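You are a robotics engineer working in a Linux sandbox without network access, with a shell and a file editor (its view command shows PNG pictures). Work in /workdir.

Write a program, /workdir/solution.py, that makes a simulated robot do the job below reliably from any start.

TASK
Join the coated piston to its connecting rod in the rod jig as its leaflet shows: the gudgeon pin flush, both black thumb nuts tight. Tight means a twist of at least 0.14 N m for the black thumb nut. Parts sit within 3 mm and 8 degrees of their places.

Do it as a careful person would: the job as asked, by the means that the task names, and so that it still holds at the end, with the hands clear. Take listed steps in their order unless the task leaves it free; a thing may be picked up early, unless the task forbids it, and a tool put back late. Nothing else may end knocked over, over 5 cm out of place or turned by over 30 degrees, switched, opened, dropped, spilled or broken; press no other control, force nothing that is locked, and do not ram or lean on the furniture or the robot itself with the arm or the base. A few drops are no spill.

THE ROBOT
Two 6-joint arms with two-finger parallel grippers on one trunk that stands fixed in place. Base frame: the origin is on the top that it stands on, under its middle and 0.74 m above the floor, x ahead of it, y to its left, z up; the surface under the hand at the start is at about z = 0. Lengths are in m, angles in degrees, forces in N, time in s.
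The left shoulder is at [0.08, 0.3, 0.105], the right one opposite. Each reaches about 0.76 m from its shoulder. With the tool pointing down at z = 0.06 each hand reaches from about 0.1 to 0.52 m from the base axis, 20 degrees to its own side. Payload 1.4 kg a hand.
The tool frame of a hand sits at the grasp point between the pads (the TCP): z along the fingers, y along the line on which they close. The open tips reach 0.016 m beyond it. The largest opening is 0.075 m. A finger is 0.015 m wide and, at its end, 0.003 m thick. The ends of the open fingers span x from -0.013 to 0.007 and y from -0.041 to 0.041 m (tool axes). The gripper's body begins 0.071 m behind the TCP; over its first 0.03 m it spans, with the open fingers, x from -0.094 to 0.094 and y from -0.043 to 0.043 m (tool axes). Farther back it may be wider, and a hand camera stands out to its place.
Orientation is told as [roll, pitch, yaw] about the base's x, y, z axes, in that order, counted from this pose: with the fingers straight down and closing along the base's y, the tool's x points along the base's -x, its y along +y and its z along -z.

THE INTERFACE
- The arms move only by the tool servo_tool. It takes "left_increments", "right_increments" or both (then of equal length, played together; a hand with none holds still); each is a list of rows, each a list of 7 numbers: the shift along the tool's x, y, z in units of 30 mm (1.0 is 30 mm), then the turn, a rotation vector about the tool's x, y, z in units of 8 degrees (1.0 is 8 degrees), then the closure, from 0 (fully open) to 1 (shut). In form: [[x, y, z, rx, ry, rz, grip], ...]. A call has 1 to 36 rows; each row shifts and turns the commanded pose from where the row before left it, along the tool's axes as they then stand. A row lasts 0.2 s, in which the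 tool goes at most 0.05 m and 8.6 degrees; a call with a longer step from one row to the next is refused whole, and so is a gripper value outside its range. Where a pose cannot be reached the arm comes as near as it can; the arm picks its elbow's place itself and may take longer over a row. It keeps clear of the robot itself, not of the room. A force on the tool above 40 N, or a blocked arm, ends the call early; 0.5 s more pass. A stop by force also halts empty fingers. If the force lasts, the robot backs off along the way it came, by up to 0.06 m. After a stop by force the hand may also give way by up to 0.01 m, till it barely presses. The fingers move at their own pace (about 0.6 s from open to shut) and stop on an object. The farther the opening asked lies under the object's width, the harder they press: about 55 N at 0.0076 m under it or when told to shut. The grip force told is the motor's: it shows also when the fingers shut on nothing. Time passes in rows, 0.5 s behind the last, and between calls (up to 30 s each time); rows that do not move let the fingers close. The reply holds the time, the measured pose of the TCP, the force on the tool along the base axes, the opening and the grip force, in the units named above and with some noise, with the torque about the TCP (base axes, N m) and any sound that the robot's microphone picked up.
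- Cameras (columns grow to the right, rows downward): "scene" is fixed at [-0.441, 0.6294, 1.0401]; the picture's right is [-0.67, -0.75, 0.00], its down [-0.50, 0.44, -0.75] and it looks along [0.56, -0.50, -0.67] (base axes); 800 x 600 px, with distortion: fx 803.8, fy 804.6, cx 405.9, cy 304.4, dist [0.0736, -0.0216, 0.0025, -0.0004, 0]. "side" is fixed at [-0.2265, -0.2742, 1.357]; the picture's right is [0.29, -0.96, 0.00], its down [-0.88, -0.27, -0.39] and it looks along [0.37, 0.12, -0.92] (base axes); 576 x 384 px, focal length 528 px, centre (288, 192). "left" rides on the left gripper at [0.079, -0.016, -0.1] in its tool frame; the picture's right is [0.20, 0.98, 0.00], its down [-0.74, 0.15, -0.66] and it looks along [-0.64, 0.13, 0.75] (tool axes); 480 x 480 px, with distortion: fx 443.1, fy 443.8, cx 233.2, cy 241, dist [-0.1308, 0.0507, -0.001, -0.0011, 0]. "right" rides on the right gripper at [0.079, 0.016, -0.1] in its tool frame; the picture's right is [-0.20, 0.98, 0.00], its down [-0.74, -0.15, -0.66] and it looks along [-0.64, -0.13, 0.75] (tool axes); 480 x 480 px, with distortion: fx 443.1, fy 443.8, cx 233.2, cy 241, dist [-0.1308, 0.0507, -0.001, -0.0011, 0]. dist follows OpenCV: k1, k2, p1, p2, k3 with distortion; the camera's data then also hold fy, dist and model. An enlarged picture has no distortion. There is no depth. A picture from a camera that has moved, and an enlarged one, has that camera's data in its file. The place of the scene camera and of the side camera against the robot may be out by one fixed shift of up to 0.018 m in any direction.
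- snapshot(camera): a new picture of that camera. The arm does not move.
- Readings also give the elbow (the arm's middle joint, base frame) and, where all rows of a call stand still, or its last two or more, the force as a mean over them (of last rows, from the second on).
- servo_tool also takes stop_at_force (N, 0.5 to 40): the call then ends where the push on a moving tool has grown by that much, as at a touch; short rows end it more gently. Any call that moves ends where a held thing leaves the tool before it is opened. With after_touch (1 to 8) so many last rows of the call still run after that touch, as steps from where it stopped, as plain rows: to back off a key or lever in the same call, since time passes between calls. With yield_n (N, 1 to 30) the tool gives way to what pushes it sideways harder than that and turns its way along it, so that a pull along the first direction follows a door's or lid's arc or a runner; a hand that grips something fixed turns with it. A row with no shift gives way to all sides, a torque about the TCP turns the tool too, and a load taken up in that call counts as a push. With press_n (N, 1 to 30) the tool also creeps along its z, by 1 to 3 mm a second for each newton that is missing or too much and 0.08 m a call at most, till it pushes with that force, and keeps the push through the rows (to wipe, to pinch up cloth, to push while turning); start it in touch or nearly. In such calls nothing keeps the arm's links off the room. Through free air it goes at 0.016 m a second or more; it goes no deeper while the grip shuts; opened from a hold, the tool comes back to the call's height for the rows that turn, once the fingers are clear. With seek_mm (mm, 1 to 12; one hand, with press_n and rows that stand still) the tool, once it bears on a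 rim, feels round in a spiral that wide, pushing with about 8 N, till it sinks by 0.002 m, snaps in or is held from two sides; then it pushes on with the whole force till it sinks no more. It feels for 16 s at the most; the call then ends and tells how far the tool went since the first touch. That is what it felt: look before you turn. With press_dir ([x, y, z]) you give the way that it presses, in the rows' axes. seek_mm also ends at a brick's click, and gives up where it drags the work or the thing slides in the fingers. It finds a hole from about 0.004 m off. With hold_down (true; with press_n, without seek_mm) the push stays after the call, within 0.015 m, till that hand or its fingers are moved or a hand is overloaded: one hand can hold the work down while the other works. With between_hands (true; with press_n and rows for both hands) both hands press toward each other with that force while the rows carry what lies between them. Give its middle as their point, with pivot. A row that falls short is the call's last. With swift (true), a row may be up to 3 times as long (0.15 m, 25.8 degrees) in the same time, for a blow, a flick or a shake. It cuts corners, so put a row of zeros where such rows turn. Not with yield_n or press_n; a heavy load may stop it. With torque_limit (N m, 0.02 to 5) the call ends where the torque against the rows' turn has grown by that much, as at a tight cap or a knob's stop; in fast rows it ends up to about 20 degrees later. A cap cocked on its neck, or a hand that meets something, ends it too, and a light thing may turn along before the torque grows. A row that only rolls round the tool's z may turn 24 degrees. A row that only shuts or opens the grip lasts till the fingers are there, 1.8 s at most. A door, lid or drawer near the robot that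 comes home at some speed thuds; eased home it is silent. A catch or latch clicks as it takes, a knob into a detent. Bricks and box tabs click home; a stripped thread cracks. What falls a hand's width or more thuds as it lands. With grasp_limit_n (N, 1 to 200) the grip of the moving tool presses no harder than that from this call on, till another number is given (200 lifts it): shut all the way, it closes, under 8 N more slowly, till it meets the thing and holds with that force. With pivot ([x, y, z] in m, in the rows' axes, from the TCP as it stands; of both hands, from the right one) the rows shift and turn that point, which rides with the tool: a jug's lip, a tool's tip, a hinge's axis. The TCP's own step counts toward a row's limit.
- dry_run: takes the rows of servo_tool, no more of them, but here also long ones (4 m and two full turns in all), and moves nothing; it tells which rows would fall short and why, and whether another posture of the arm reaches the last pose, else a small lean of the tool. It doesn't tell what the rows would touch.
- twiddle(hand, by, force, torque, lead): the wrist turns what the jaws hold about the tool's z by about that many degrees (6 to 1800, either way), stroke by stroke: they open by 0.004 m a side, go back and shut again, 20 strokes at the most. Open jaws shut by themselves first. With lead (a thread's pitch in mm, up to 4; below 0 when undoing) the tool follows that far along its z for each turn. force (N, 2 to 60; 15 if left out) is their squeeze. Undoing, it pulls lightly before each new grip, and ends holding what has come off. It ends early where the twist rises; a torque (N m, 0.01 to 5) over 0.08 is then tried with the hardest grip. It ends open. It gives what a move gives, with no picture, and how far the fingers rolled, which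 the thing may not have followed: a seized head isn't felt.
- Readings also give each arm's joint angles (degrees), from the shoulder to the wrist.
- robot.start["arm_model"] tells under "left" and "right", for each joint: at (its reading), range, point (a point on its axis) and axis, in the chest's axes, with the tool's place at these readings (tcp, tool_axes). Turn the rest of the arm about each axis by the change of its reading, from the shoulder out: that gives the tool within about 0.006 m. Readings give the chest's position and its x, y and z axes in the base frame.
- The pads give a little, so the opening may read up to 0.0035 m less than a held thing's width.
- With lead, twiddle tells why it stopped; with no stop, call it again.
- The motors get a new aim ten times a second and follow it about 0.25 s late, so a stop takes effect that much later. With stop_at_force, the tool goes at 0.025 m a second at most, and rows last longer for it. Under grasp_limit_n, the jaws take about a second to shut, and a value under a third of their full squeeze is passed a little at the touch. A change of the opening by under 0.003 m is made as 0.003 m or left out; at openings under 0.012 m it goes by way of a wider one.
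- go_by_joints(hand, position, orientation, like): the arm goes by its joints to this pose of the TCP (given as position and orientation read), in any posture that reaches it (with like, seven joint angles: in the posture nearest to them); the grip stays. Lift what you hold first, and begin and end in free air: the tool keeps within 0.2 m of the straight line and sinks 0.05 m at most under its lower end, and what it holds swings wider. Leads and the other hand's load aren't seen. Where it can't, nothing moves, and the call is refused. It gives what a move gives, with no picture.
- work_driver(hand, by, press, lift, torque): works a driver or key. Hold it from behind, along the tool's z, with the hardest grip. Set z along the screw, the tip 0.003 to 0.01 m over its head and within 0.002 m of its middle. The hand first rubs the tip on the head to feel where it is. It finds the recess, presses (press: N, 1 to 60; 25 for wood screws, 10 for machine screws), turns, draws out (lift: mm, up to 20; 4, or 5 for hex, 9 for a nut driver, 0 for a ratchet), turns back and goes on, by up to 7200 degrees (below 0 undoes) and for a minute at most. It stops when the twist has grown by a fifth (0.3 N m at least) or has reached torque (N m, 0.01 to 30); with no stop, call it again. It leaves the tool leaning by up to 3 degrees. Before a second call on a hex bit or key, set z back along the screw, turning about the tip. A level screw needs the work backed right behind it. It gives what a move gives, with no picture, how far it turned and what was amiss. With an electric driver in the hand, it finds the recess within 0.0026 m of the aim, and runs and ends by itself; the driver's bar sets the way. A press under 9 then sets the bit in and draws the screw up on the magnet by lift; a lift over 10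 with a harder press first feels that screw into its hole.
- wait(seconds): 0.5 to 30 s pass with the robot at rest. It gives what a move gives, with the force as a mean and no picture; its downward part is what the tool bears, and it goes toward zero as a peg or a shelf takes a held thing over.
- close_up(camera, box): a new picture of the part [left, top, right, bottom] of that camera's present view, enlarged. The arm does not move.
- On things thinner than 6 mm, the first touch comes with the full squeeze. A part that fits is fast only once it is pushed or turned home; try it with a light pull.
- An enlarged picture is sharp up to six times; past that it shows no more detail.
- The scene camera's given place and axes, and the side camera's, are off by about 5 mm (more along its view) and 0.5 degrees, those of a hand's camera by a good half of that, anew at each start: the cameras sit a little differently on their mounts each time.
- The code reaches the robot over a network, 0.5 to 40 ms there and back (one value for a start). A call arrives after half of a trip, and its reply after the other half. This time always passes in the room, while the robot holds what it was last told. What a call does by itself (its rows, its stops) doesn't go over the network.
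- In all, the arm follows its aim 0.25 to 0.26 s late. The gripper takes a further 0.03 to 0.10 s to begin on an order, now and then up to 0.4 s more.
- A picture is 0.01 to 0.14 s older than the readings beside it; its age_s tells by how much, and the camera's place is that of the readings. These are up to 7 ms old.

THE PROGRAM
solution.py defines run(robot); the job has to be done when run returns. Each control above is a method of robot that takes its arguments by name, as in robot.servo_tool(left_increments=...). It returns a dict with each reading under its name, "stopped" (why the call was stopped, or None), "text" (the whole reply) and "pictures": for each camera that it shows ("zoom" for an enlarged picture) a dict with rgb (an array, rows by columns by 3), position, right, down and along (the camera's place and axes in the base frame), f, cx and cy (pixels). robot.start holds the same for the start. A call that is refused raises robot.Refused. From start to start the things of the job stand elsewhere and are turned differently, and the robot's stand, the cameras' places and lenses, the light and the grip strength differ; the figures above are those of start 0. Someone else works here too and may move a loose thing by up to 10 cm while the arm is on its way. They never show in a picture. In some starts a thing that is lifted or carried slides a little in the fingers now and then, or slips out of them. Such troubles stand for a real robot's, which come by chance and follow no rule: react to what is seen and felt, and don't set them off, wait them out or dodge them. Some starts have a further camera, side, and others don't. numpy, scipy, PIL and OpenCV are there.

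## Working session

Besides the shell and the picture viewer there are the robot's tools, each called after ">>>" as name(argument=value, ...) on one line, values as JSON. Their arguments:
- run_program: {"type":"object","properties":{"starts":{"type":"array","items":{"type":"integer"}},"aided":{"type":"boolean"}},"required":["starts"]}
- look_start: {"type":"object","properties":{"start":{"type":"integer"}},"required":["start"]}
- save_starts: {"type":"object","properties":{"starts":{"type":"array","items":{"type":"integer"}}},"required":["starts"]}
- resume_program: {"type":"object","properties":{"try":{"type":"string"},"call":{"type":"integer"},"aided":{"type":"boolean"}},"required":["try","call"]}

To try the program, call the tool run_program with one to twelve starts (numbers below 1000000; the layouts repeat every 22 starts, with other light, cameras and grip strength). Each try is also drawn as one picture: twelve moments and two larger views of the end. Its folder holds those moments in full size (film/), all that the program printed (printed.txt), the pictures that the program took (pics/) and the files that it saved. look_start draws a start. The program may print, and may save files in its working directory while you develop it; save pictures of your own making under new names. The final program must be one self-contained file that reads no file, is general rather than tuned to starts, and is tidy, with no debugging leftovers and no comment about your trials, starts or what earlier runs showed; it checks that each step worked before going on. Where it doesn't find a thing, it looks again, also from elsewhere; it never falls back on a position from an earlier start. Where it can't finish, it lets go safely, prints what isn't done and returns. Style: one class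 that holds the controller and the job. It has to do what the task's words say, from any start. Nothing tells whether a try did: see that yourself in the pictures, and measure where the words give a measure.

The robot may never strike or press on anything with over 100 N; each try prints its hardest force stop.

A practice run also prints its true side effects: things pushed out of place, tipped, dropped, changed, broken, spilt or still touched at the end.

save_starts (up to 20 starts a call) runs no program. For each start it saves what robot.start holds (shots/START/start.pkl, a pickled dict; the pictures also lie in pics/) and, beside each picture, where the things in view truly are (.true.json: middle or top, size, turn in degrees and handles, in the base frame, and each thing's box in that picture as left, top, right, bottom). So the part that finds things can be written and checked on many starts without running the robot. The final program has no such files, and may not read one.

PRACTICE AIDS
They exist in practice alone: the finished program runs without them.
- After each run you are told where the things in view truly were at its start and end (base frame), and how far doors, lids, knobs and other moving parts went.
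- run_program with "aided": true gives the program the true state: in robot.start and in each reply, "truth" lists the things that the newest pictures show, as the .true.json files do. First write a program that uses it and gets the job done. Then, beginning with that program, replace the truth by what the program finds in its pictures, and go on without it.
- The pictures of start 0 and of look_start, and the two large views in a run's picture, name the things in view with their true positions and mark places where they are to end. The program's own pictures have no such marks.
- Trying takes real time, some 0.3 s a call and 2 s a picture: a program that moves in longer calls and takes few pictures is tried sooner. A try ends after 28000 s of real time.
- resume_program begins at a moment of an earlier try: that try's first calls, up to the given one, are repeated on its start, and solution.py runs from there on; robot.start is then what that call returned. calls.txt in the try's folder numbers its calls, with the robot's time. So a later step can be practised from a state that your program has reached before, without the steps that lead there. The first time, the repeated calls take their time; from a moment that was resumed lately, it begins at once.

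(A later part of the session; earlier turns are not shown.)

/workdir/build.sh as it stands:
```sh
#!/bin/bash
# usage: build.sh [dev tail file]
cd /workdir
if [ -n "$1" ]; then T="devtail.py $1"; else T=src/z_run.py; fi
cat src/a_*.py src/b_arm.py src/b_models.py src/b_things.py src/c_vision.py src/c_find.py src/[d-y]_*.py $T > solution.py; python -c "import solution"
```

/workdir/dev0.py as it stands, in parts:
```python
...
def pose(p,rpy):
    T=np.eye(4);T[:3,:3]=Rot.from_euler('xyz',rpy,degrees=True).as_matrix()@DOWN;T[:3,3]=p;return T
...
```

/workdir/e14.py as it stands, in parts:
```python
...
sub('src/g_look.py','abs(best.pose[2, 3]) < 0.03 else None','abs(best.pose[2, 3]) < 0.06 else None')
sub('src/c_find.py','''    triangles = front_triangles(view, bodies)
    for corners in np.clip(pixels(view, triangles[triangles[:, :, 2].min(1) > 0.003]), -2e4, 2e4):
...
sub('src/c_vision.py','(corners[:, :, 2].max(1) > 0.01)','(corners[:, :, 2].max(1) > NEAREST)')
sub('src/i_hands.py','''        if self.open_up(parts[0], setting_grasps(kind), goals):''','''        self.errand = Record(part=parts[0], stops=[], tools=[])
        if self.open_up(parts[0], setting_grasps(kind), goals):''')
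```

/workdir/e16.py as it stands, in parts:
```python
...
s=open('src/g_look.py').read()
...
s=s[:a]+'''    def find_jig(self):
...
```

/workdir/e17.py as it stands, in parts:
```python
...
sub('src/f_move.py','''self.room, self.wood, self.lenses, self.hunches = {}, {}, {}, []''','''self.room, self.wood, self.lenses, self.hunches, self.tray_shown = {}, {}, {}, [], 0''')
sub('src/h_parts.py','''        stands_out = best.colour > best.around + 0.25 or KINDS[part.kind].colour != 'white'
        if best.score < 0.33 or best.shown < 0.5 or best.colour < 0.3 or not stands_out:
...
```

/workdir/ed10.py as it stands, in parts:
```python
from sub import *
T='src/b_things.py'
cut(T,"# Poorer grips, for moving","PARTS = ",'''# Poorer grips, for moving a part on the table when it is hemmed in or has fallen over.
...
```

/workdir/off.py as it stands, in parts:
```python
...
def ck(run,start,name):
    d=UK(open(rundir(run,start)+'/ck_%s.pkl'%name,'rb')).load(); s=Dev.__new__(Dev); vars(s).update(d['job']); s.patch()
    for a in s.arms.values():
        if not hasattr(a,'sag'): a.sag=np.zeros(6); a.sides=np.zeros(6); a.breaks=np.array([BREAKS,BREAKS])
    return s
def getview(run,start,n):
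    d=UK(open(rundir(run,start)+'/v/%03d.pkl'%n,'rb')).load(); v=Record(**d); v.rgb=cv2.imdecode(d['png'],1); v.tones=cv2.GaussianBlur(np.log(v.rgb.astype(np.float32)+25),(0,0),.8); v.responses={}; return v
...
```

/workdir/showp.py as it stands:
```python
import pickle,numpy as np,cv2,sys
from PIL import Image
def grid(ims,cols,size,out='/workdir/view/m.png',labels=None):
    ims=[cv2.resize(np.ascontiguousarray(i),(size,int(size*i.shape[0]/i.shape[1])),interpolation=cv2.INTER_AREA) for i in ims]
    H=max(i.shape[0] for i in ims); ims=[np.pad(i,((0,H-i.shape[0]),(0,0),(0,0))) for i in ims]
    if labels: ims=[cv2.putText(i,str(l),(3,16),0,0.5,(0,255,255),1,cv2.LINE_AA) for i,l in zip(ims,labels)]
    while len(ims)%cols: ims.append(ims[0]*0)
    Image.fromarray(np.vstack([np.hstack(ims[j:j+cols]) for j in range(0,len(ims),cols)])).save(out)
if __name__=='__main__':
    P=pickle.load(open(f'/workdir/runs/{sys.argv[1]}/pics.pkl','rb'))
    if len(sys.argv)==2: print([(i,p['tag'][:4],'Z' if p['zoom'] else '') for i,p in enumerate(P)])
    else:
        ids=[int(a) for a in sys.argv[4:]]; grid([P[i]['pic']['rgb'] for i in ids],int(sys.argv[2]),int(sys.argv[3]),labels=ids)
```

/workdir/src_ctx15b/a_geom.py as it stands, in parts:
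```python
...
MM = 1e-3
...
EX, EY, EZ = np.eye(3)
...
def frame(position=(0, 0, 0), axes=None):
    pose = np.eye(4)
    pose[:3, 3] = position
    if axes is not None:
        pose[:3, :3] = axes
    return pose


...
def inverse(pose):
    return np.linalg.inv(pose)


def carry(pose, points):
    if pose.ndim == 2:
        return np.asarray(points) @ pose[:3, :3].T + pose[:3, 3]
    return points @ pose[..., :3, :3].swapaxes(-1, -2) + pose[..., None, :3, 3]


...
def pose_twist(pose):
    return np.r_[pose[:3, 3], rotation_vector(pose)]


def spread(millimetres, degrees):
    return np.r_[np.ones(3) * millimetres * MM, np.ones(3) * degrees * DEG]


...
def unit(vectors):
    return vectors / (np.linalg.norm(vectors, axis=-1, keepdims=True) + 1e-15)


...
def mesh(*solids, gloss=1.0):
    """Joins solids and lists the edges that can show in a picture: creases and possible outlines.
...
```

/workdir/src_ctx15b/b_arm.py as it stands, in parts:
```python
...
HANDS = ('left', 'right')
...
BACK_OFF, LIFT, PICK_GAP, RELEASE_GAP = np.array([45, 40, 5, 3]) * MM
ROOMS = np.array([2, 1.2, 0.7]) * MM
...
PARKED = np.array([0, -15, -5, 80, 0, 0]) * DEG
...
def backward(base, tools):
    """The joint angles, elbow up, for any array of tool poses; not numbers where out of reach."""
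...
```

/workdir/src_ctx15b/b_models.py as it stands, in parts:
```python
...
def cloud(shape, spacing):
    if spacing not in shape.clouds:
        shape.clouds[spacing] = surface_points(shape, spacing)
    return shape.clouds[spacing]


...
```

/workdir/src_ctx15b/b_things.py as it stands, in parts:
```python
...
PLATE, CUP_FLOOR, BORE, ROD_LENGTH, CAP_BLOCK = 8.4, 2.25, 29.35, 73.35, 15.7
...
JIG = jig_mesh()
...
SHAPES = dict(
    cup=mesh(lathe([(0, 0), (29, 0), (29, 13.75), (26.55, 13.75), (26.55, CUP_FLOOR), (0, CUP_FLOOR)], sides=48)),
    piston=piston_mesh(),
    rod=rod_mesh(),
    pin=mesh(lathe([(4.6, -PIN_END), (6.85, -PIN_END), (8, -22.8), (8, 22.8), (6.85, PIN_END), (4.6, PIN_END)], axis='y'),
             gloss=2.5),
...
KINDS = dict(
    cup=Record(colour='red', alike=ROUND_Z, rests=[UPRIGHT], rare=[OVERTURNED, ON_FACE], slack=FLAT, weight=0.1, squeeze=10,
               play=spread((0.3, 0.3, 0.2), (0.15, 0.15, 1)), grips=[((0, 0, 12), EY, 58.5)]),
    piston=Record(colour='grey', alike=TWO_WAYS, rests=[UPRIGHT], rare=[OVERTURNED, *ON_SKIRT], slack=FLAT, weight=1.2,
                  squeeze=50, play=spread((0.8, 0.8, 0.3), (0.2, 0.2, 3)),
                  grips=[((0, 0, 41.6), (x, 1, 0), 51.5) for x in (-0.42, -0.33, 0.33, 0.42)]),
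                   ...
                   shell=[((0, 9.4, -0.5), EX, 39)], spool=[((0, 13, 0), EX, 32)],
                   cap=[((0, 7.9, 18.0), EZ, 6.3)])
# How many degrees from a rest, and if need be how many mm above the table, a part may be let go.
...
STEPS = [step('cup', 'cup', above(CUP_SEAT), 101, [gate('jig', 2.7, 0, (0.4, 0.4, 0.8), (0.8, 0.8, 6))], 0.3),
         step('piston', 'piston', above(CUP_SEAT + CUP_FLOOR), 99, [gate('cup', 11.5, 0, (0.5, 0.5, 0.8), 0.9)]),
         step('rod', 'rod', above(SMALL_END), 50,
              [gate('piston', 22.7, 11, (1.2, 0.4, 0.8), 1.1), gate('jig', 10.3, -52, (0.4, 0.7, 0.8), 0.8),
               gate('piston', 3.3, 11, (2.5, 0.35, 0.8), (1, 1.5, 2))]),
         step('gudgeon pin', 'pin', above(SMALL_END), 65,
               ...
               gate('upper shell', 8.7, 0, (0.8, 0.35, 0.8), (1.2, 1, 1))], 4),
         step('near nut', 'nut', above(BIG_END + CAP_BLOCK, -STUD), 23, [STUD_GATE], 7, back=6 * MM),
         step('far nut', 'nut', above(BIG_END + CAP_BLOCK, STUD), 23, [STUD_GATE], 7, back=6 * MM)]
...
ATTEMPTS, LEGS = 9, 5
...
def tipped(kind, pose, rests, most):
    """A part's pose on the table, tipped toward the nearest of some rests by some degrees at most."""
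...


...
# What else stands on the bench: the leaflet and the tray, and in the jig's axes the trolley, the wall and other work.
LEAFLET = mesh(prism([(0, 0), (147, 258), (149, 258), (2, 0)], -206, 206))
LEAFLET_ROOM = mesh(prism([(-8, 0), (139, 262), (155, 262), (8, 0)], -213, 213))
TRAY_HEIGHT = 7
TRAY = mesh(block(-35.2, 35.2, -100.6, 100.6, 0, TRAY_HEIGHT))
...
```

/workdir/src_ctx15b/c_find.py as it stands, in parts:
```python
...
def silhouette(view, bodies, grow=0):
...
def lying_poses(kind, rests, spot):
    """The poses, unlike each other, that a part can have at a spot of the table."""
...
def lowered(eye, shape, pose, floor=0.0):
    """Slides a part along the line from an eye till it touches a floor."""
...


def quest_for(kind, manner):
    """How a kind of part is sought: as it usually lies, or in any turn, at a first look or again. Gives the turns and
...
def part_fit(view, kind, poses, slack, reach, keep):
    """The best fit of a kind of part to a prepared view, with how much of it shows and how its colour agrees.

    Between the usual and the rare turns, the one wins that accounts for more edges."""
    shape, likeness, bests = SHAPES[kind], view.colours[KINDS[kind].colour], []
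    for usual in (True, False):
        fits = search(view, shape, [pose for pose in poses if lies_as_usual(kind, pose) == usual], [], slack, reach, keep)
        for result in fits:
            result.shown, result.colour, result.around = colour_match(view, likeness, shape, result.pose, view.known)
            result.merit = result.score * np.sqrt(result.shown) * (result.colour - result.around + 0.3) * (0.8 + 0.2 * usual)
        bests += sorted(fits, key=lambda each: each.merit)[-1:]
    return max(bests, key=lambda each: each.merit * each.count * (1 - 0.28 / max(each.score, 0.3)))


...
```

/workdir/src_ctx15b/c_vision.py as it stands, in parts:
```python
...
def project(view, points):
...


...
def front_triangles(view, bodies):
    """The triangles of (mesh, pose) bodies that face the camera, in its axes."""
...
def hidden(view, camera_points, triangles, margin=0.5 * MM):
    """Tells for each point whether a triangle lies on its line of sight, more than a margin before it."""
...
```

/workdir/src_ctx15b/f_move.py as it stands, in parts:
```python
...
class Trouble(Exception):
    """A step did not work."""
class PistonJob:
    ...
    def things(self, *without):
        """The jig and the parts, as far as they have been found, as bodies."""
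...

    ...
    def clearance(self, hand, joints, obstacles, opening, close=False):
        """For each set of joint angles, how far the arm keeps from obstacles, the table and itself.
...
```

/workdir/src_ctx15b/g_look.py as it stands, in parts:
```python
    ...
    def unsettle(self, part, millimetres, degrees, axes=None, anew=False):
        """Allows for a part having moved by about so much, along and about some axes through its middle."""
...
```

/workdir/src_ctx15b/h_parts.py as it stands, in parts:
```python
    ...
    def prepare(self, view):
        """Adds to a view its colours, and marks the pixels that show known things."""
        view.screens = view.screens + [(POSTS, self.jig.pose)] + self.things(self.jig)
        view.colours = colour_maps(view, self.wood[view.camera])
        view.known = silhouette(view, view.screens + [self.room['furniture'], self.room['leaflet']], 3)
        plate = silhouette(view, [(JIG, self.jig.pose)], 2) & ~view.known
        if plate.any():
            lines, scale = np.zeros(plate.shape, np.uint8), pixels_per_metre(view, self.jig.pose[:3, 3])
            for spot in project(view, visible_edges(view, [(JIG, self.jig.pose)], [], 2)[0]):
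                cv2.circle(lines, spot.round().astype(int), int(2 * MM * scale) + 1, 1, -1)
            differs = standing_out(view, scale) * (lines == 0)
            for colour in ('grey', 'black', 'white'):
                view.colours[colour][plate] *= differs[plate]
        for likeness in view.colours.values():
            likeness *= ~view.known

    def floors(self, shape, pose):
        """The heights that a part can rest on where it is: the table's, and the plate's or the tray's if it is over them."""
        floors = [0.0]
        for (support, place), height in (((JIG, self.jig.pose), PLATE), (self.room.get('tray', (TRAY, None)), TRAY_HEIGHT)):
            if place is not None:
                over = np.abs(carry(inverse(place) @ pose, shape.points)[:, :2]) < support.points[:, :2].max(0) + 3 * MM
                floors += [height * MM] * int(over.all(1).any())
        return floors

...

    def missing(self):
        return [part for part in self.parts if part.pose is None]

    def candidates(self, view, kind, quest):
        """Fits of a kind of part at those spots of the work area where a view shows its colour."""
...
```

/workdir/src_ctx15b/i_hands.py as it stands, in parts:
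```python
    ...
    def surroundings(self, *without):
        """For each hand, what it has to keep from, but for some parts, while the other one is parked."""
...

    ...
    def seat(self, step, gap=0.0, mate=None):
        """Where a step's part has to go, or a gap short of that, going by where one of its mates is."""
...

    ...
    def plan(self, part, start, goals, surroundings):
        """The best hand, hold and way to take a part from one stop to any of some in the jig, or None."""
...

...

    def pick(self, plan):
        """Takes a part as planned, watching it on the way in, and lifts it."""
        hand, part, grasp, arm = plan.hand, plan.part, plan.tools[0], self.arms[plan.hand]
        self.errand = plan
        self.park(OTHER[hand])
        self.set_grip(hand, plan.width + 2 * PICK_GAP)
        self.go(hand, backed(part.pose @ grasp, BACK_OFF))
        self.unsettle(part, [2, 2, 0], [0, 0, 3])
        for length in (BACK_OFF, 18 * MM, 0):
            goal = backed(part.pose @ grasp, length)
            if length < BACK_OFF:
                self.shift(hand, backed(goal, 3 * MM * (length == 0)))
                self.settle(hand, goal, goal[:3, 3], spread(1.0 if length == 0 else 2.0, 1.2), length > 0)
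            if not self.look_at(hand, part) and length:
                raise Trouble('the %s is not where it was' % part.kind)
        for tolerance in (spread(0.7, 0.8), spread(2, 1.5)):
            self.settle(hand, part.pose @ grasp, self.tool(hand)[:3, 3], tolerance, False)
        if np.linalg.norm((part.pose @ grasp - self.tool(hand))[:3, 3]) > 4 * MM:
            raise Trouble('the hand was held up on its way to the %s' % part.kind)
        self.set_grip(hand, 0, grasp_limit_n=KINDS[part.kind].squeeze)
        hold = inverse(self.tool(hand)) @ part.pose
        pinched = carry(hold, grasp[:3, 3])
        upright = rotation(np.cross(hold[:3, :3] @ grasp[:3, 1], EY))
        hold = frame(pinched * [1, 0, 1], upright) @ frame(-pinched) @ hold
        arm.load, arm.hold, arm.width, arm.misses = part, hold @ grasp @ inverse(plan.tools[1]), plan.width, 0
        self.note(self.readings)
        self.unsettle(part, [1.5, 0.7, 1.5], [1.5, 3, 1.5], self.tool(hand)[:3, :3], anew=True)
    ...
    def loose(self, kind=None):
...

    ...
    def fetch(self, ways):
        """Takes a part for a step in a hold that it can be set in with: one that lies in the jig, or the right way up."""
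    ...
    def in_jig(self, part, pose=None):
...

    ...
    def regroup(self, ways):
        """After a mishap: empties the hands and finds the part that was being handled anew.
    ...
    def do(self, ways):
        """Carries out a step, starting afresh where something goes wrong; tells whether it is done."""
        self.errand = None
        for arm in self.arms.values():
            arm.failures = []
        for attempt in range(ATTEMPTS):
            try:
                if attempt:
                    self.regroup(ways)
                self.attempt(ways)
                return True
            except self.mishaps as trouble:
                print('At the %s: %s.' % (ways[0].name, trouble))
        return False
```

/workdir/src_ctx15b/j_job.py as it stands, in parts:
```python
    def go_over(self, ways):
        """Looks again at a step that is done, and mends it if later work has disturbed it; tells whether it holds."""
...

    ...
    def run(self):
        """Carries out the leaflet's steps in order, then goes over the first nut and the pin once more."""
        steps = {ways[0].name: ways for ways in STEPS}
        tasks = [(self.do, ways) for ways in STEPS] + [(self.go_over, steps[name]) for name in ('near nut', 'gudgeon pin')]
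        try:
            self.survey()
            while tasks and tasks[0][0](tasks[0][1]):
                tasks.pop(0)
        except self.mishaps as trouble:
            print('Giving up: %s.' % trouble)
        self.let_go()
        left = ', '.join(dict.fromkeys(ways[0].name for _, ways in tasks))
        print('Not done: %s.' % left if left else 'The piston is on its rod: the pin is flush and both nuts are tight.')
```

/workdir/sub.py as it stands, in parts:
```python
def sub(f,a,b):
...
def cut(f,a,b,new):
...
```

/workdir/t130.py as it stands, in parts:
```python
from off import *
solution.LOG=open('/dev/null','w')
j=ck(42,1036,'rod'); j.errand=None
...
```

View /workdir/view/m.png

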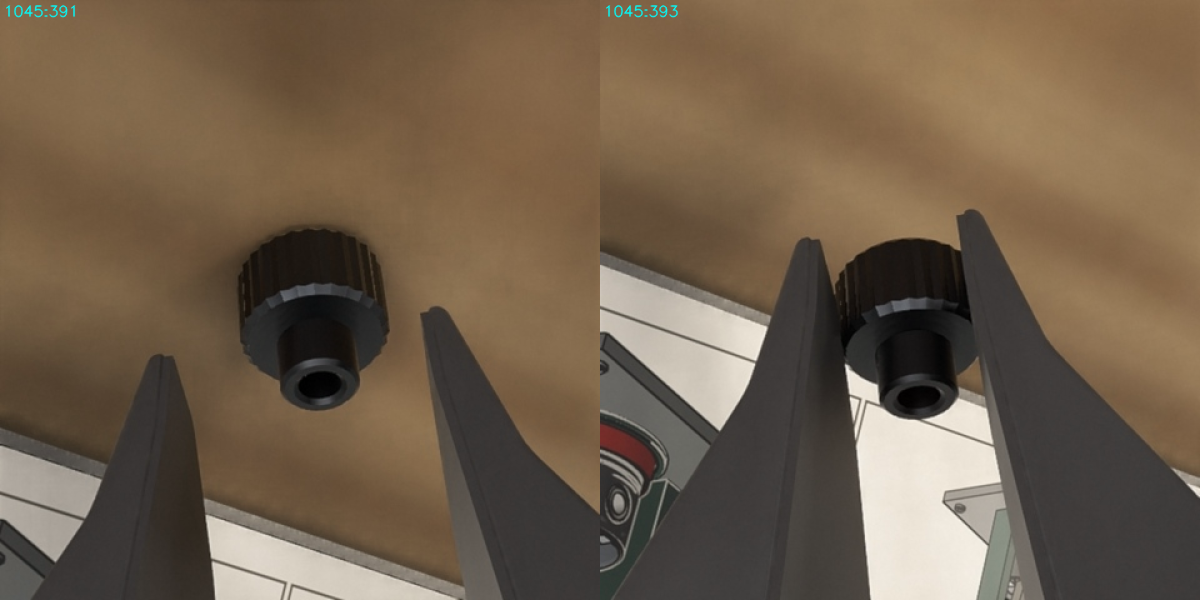

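```bash
cd /workdir && cat t131.py; cat > t135.py <<'E'
from off import *
ims=[];lab=[]
def views_showing(run,st,pt,rng,n=1):
    out=[]
    for k in rng:
        try: v=getview(run,st,k)
        except Exception: continue
        if v.camera not in HANDS or v.focal[0]>500: continue
        p=project(v,pt); d=carry(inverse(v.pose),pt)
        if d[2]>0 and (p>60).all() and (p<420).all() and not hidden(v,d[None],front_triangles(v,v.screens))[0]: out.append((np.linalg.norm(d),k))
    return [k for _,k in sorted(out)[:n]]
for run,st,rng,n in ((43,1045,range(398,425),3),(43,21,range(2,40),1),(43,43,range(2,40),1),(43,65,range(2,40),1),(43,42,range(2,40),1),(43,1048,range(2,40),1),(43,1053,range(2,40),1)):
    j=ck(run,st,'survey'); L=j.room['leaflet'][1]
    pt=np.array([.478,.074,.01]) if st==1045 else L[:3,3]
    for k in views_showing(run,st,pt,rng,n):
        v=getview(run,st,k); img=v.rgb.copy()
        for h,c in ((0,(255,0,0)),(25,(0,0,255))):
          for u,w in project(v,carry(L,[[h*.57e-3,y,h*1e-3] for y in np.arange(-.2,.21,.01)])): cv2.circle(img,(int(u*16),int(w*16)),14,c,-1,cv2.LINE_AA,4)
        p=np.clip(project(v,pt).astype(int),120,360); ims.append(img[p[1]-120:p[1]+120,p[0]-120:p[0]+120]); lab.append('%d:%d'%(st,k))
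grid(ims,3,440,labels=lab)
E
python t135.py
```

```text
from off import *
run,st=int(sys.argv[1]),int(sys.argv[2]); P=np.array(eval(sys.argv[3])); a,b=int(sys.argv[4]),int(sys.argv[5])
ims=[];lab=[]
for n in range(a,b):
    try: v=getview(run,st,n)
    except Exception: continue
    c=carry(inverse(v.pose),P)
    if c[2]<.05: continue
    u=project(v,P)
    if (u>20).all() and (u<460).all():
        img=v.rgb.copy(); cv2.circle(img,u.round().astype(int),22,(0,255,0),1); ims.append(img); lab.append('%d %s'%(n,v.camera))
print(lab); grid(ims[:6],3,420,labels=lab[:6])
```

View /workdir/view/m.png

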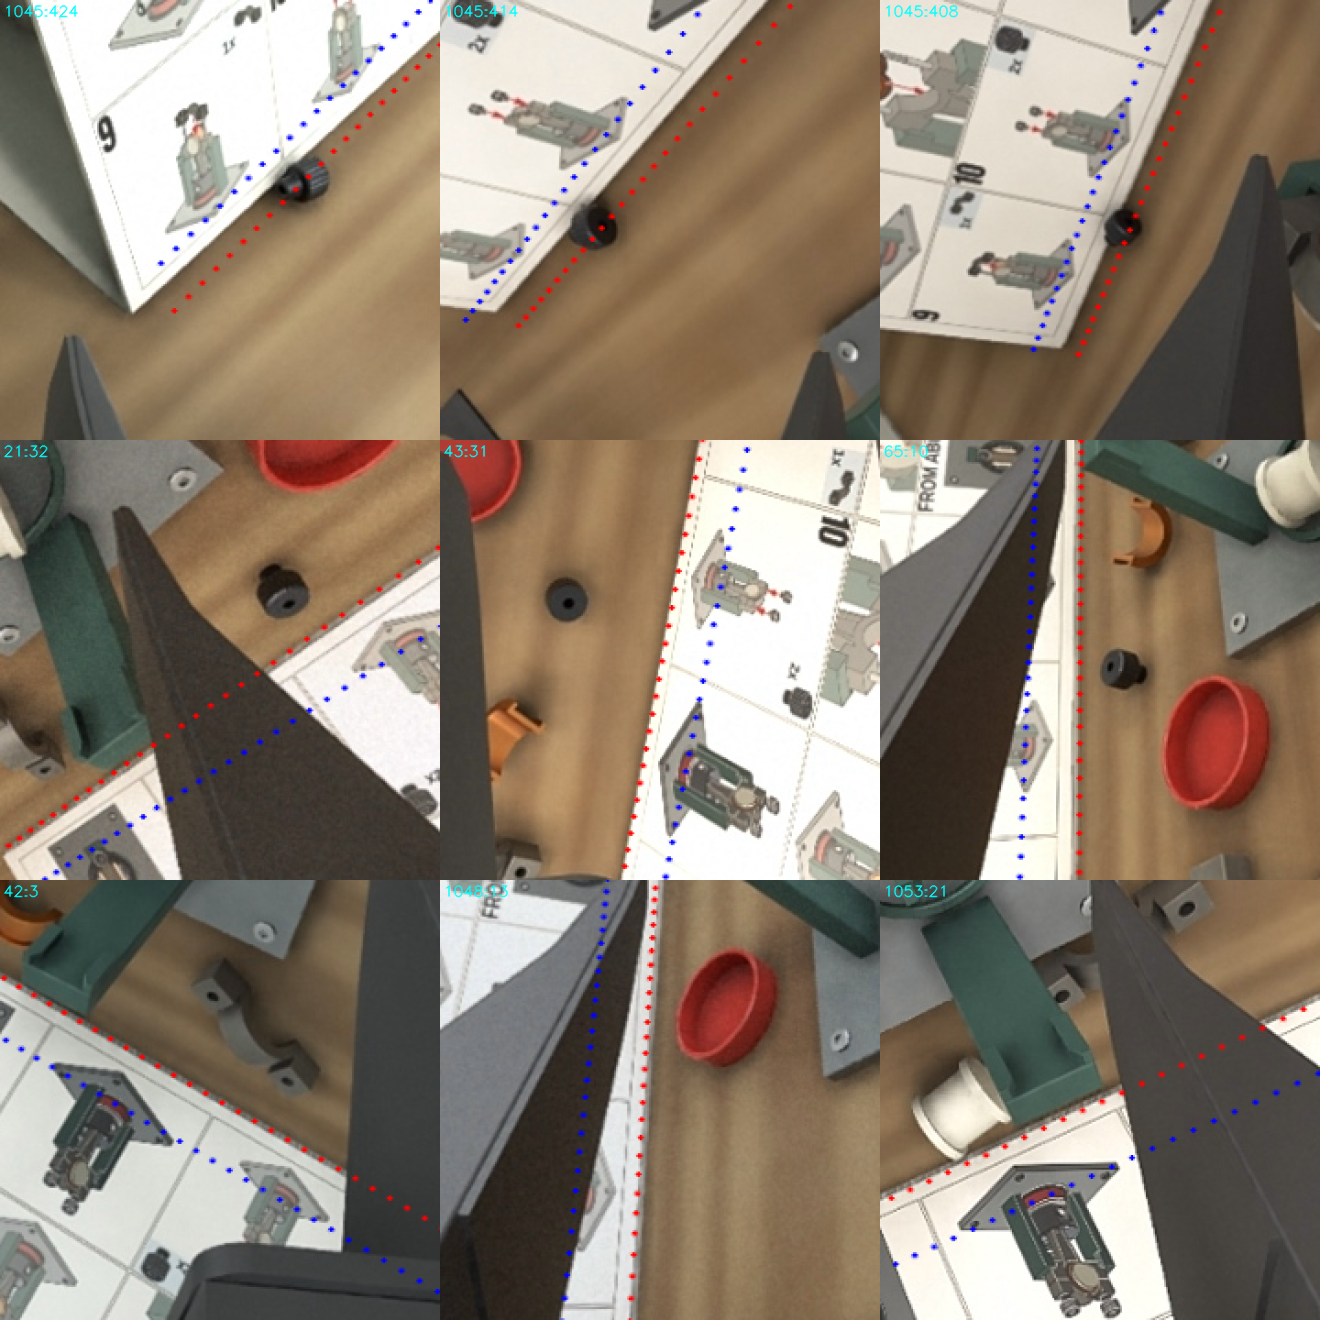

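```bash
cd /workdir && cat > e1.py <<'E'
from sub import *
sub('src/c_find.py','''    Between the usual and the rare turns, the one wins that accounts for more edges."""''','''    Between the usual and the rare turns, the one wins that accounts for more edges and sinks less into the table."""''')
sub('src/c_find.py','''            result.merit = result.score * np.sqrt(result.shown) * (result.colour - result.around + 0.3) * (0.8 + 0.2 * usual)
''','''            result.merit = result.score * np.sqrt(result.shown) * (result.colour - result.around + 0.3) * (0.8 + 0.2 * usual)
            result.sunk = max(0, -carry(result.pose, shape.points)[:, 2].min()) / 0.01
''')
sub('src/c_find.py','''each.merit * each.count * (1 - 0.28 / max(each.score, 0.3)))''','''each.merit * each.count * (1 - 0.28 / max(each.score, 0.3)) / (1 + each.sunk ** 2))''')
sub('src/h_parts.py','''        """Adds to a view its colours, and marks the pixels that show known things."""
''','''        """Adds to a view its colours, and marks the pixels that show known things, but for the leaflet's foot."""
''')
sub('src/h_parts.py','''        view.known = silhouette(view, view.screens + [self.room['furniture'], self.room['leaflet']], 3)
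''','''        leaflet, place = self.room['leaflet']
        view.known = silhouette(view, view.screens + [self.room['furniture'], (leaflet, place @ frame(0.03 * SLOPE))], 3)
        for colour in ('grey', 'white'):
            view.colours[colour] *= ~silhouette(view, [(leaflet, place)], 3)
''')
cut('src/h_parts.py','    def floors(self','    def missing(self','''    def overlaps(self, shape, pose):
        """For the plate and the tray: its height, and how far each point of a part lies within its outline and its top."""
        for (support, place), height in (((JIG, self.jig.pose), PLATE), (self.room.get('tray', (TRAY, None)), TRAY_HEIGHT)):
            if place is not None:
                points = carry(inverse(place) @ pose, cloud(shape, 2 * MM))
                within = (support.points[:, :2].max(0) - np.abs(points[:, :2])).min(1)
                yield height * MM, within, height * MM - points[:, 2]

    def found(self, part, pose, eye):
        """Takes a pose for a loose part, slid along the line from an eye onto what it rests on.

        The leaflet cannot stand where the part lies, and is taken to be so much farther back."""
        def doubt(floor):
            overlaps = self.overlaps(part.shape, lowered(eye, part.shape, pose, floor))
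            sunk = max(np.minimum(within, below).max() for _, within, below in overlaps)
            return abs(floor - carry(pose, part.shape.points)[:, 2].min()) + 2 * max(sunk - MM, 0)

        floors = [0.0] + [height for height, within, _ in self.overlaps(part.shape, pose) if within.max() > -3 * MM]
        part.pose = lowered(eye, part.shape, pose, min(floors, key=doubt))
        self.unsettle(part, [4, 4, 0.7 if len(floors) == 1 else 3], [4, 4, 5], anew=True)
        leaflet, place = self.room['leaflet']
        x, y, z = carry(inverse(place) @ part.pose, part.shape.points).T
        behind = x - leaflet.points[:, 0].min() - z * SLOPE[0] / SLOPE[2]
        if np.abs(y).max() < leaflet.points[:, 1].max():
            self.room['leaflet'] = leaflet, place @ frame(EX * np.clip(behind.max(), 0, 0.02))

''')
sub('src/b_things.py','''LEAFLET = mesh(''','''SLOPE = unit(np.array([147, 0, 258]))
LEAFLET = mesh(''')
sub('src/b_things.py','''                   cap=[((0, 7.9, 18.0), EZ, 6.3)])''','''                   cap=[((0, 7.9, 18.0), EZ, 6.3)], nut=[((0, 0, 9.8), EZ, 19.6)])''')
sub('src/i_hands.py','''                raise Trouble('the %s is not where it was' % part.kind)
''','''                raise Trouble('the %s is not where it was' % part.kind)
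            if length and self.cramped(plan):
                self.errand = None
                raise Trouble('the %s does not lie as it seemed to' % part.kind)
''')
sub('src/i_hands.py','''    def pick(self, plan):
''','''    def cramped(self, plan):
        """Tells whether a closer look has shown a part to lie so that the planned hold on it has no room."""
        part, stop, grasp = plan.part, plan.stops[0], plan.tools[0]
        if np.linalg.norm(pose_twist(inverse(stop.pose @ grasp) @ part.pose @ grasp) / spread(2, 3)) < 1:
            return False
        tools, obstacles = (part.pose @ grasp)[None], self.surroundings(part)[plan.hand]
        joints = backward(self.arms[plan.hand].base, tools)
        return self.clearance(plan.hand, joints, obstacles, plan.width + 2 * PICK_GAP, close=True)[0] < 0

    def pick(self, plan):
''')
sub('src/i_hands.py','''        """Carries out a step, starting afresh where something goes wrong; tells whether it is done."""
        self.errand = None
        for arm in self.arms.values():
            arm.failures = []
        for attempt in range(ATTEMPTS):
            try:
                if attempt:
                    self.regroup(ways)
''','''        """Carries out a step, starting afresh where something goes wrong; tells whether it is done.

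        Where it keeps going wrong, the step before it is gone over as well."""
        self.errand = None
        for attempt in range(ATTEMPTS):
            try:
                if attempt:
                    self.regroup(ways)
                if attempt % 3 == 2 and not self.go_over_last():
                    break
''')
E
cat sub.py; python e1.py; cat src/j_job.py | head -12; sed -n 120,175p devtail.py; cat dev8.py; grep -n "def distance_field" -A20 src/b_models.py; grep -n "^EX\|^MM" src/a_geom.py
```

```text
def sub(f,a,b):
    f='/workdir/'+(f if '.' in f else 'src/'+f+'.py'); s=open(f).read(); assert s.count(a)>=1,(f,a); open(f,'w').write(s.replace(a,b))
def cut(f,a,b,new):
    f='/workdir/'+(f if '.' in f else 'src/'+f+'.py'); s=open(f).read(); i=s.index(a); j=s.index(b,i+1) if b else len(s); open(f,'w').write(s[:i]+new+s[j:])

    def go_over(self, ways):
        """Looks again at a step that is done, and mends it if later work has disturbed it; tells whether it holds."""
        part = self.placed.pop(ways[0].name)
        self.jostle(part, 0.5)
        part.place = None
        self.inspect(part, ways[0].gates[-1])
        return self.do(ways)

    def let_go(self):
        for _ in range(ATTEMPTS):
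            try:
    r=_locate(*a); LAST.append(r); return r
FITS=[]; _part_fit=part_fit
def part_fit(*a):
    r=_part_fit(*a); FITS.append(r); return r
def guarded(f):
    def run(robot):
        box=[]
        try: f(robot,box)
        except Exception: log(traceback.format_exc()); print(traceback.format_exc()[-600:])
        if box: box[0].flush()
        pickle.dump(Dev.pulses,open('pulses.pkl','wb')); print('cpu %.0f'%time.process_time())
    return run
class Dev8(Dev):
    def survey(s):
        super().survey(); log('missing',[p.kind for p in s.missing()],list(s.room),s.room['leaflet'][0] is LEAFLET_ROOM); s.save('survey')
    def do(s,ways):
        ok=super().do(ways); log('STEP',ways[0].name,ok,'t',s.readings['time_s'],s.state()); s.save(ways[0].name); return ok
    def go_over(s,ways): s.step=ways[0]; s.gate=None; log('GOOVER'); return super().go_over(ways)
@guarded
def run(robot,box):
    j=Dev8(Proxy(robot)); box.append(j); j.run()
59:def distance_field(points, limit, margin=0.0):
60-    """A function that tells how far any points are from a margin round these, divided by a caution, up to a limit."""
61-    tree = cKDTree(points, balanced_tree=False)
62-
63-    @cache
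64-    def cells_near(reach):
65-        low, near = points.min(0) - 2.5 * reach, np.zeros((np.ptp(points, axis=0) / reach).astype(int) + 6, bool)
66-        near[tuple(((points - low) / reach).astype(int).T)] = True
67-        return low, maximum_filter(near, 3)
68-
69-    def distances(others, caution=1):
70-        reach = caution * limit + margin
71-        low, near = cells_near(reach)
72-        cells = np.moveaxis(((others - low) / reach).astype(int), -1, 0)
73-        close, found = near.ravel()[np.ravel_multi_index(cells, near.shape, mode='clip')], np.full(others.shape[:-1], reach)
74-        found[close] = np.minimum(tree.query(others[close], distance_upper_bound=reach)[0], reach)
75-        return (found - margin) / caution
76-
77-    return distances
21:MM = 1e-3
23:EX, EY, EZ = np.eye(3)
```

```bash
cd /workdir && cat > e2.py <<'E'
from sub import *
sub('src/i_hands.py','''        tools, obstacles = (part.pose @ grasp)[None], self.surroundings(part)[plan.hand]
        joints = backward(self.arms[plan.hand].base, tools)
        return self.clearance(plan.hand, joints, obstacles, plan.width + 2 * PICK_GAP, close=True)[0] < 0
''','''        joints, obstacles = backward(self.arms[plan.hand].base, part.pose @ grasp), self.surroundings(part)[plan.hand]
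        return self.clearance(plan.hand, joints[None], obstacles, plan.width + 2 * PICK_GAP, close=True)[0] < 0.6 * MM
''')
sub('src/j_job.py','''    def let_go(self):
''','''    def go_over_last(self):
        """Goes over the step that was done last, unless a loose part lies in the jig; tells whether the work can go on."""
        last = [ways for ways in STEPS if ways[0].name == list(self.placed)[-1]]
        return not last or any(self.in_jig(part) for part in self.loose()) or self.go_over(last[0])

    def let_go(self):
''')
sub('src/j_job.py','''                tasks.pop(0)
''','''                tasks.pop(0)
                for arm in self.arms.values():
                    arm.failures = []
''')
E
python e2.py; ./build.sh dev8.py; awk 'length>125' src/*.py; cat > t136.py <<'E'
from off import *
import re
# pin on plate corner: replay found()
j=ck(43,1048,'rod'); pin=j.loose('pin')[0]
for n,mid in ((8,[284.2,-166.24,10.51]),(170,[282.24,-156.37,6.97]),(177,[282.4,-160.85,12.22]),(182,[283.03,-160.48,11.79]),(187,[282.25,-159.4,10.42]),(192,[281.13,-159.15,11.57])):
    v=getview(43,1048,n); pin.pose=None; v.screens=v.screens[:len(v.screens)]; j.prepare(v); q=quest_for('pin','thorough')
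    b=part_fit(v,'pin',lying_poses('pin',q.rests,np.array(mid)*1e-3),q.slack,.012,4); j.found(pin,b.pose,v.pose[:3,3])
    print(n,'%.2f'%b.score,b.pose[:3,3]*1e3,'->',pin.pose[:3,3]*1e3,pin.pose[:3,1],'jig',carry(inverse(j.jig.pose),pin.pose[:3,3])*1e3)
# nut
j=ck(43,1045,'cap'); v=getview(43,1045,389); j.prepare(v); q=quest_for('nut','thorough')
b=part_fit(v,'nut',lying_poses('nut',q.rests,np.array([.4176,-.0655,.01])),q.slack,.012,4); print(b.pose[:3,2],b.score)
nut=[p for p in j.loose('nut') if p.pose[0,3]>.43][0]; nut.pose=None
for n in (408,414,424):
    v=getview(43,1045,n); j.prepare(v)
    for c in j.candidates(v,'nut',q): print(n,'%.2f shown %.2f col %.2f ar %.2f merit %.2f'%(c.score,c.shown,c.colour,c.around,c.merit),carry(c.pose,SHAPES['nut'].middle)*1e3,c.pose[:3,2])
E
python t136.py
```

```text
8 0.61 [ 283.85 -164.73   12.  ] -> [ 282.4  -160.04   16.62] [-0.78 -0.62 -0.01] jig [-63.77 -55.45  16.62]
170 0.56 [ 282.26 -158.42   10.67] -> [ 282.65 -161.23   17.19] [-0.79 -0.61 -0.03] jig [-63.51 -56.64  17.19]
177 0.49 [ 282.35 -160.8    11.99] -> [ 282.37 -160.76   16.59] [-0.79 -0.61 -0.01] jig [-63.8  -56.17  16.59]
182 0.52 [ 282.88 -159.95   10.68] -> [ 282.3  -160.19   16.76] [-0.79 -0.61 -0.02] jig [-63.87 -55.6   16.76]
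187 0.57 [ 282.39 -159.48   10.15] -> [ 282.4  -160.81   16.46] [-0.79 -0.62  0.  ] jig [-63.77 -56.22  16.46]
192 0.55 [ 281.08 -159.25   11.31] -> [ 282.03 -160.48   16.43] [-0.79 -0.61 -0.  ] jig [-64.15 -55.89  16.43]
[ 0.01 -0.   -1.  ] 0.5950897516842211
408 0.66 shown 1.00 col 0.71 ar 0.03 merit 0.52 [473.1   79.11  -2.29] [-0.26 -0.96 -0.09]
408 0.65 shown 1.00 col 0.70 ar 0.03 merit 0.50 [468.62  74.81   3.47] [-0.3  -0.95 -0.12]
408 0.53 shown 1.00 col 0.69 ar 0.05 merit 0.49 [463.07  67.01   7.13] [-0.38 -0.24  0.89]
414 0.69 shown 1.00 col 0.68 ar 0.01 merit 0.54 [465.43  75.28   5.47] [-0.38 -0.92 -0.06]
414 0.67 shown 1.00 col 0.69 ar 0.02 merit 0.52 [467.86  82.48  -1.36] [-0.39 -0.92 -0.1 ]
414 0.66 shown 1.00 col 0.69 ar 0.02 merit 0.52 [466.41  78.72   2.54] [-0.36 -0.93 -0.11]
424 0.62 shown 0.97 col 0.65 ar 0.02 merit 0.46 [462.15  77.47   8.04] [-0.37 -0.93  0.09]
```

```bash
cd /workdir && cat > t137.py <<'E'
from off import *
solution.LOG=open('/dev/null','w')
def stubs(j,out):
    def pick(p): out.append('%s%s %s%.0f w%.1f'%(p.part.kind,'' if p.stops[1].step else '~',p.hand[0],p.rating,p.width*1e3)+''.join('(%.1f)'%(s.room*1e3) for s in p.stops if s.room<ROOMS[0])+' y'+str((p.stops[0].pose@p.tools[0])[:3,1])); j.arms[p.hand].load=None; j.errand=p
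    def put_down(h,pose): q=j.errand.part; q.pose=tipped(q.kind,pose,KINDS[q.kind].rests+KINDS[q.kind].rare,28)
    j.pick=pick; j.put_down=put_down
q=quest_for('nut','thorough')
for n in (408,414,424):
    j=ck(43,1045,'cap')
    for a in j.arms.values(): a.read=PARKED.copy()
    nut=[p for p in j.loose('nut') if p.pose[0,3]>.43][0]; nut.pose=None
    v=getview(43,1045,n); j.prepare(v); c=j.candidates(v,'nut',q)[0]; L=j.room['leaflet'][1]; j.found(nut,c.pose,v.pose[:3,3])
    print(n,carry(nut.pose,nut.shape.middle)*1e3,nut.pose[:3,2],'leaflet moved',(j.room['leaflet'][1]-L)[:3,3]*1e3)
    other=[p for p in j.loose('nut') if p is not nut][0]; other.pose=j.seat(STEPS[8][0]); other.place=STEPS[8][0].place; j.placed['near nut']=other
    out=[]; stubs(j,out); t0=time.time()
    try: j.fetch(STEPS[9])
    except Trouble as e: out.append('!!'+str(e))
    print(out,'%.0fs'%(time.time()-t0),flush=True)
E
python t137.py
```

```text
408 [462.66  68.94  10.74] [-0.26 -0.96 -0.09] leaflet moved [16.61  0.18 -0.1 ]
['nut~ r10 w19.6 y[-0.26 -0.96 -0.09]', 'nut~ l17 w19.9 y[ 1.   -0.05 -0.  ]', 'nut r17 w20.0 y[-0.48 -0.88 -0.  ]'] 22s
414 [463.59  70.04  10.43] [-0.38 -0.92 -0.06] leaflet moved [17.53  0.19 -0.11]
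['nut~ r10 w19.6 y[-0.38 -0.92 -0.06]', 'nut~ l16 w19.9 y[0.87 0.5  0.  ]', 'nut r17 w20.0 y[-0.12  0.99  0.  ]'] 19s
424 [461.78  79.03  10.01] [-0.37 -0.93  0.09] leaflet moved [15.94  0.17 -0.1 ]
['nut~ r9 w19.9(1.2) y[-0.93  0.37 -0.02]', 'nut r17 w20.0 y[0.22 0.98 0.  ]'] 12s
```

```bash
cd /workdir && cp -r src src_ctx16a && ./build.sh dev8.py
```

```text
(no output)
```

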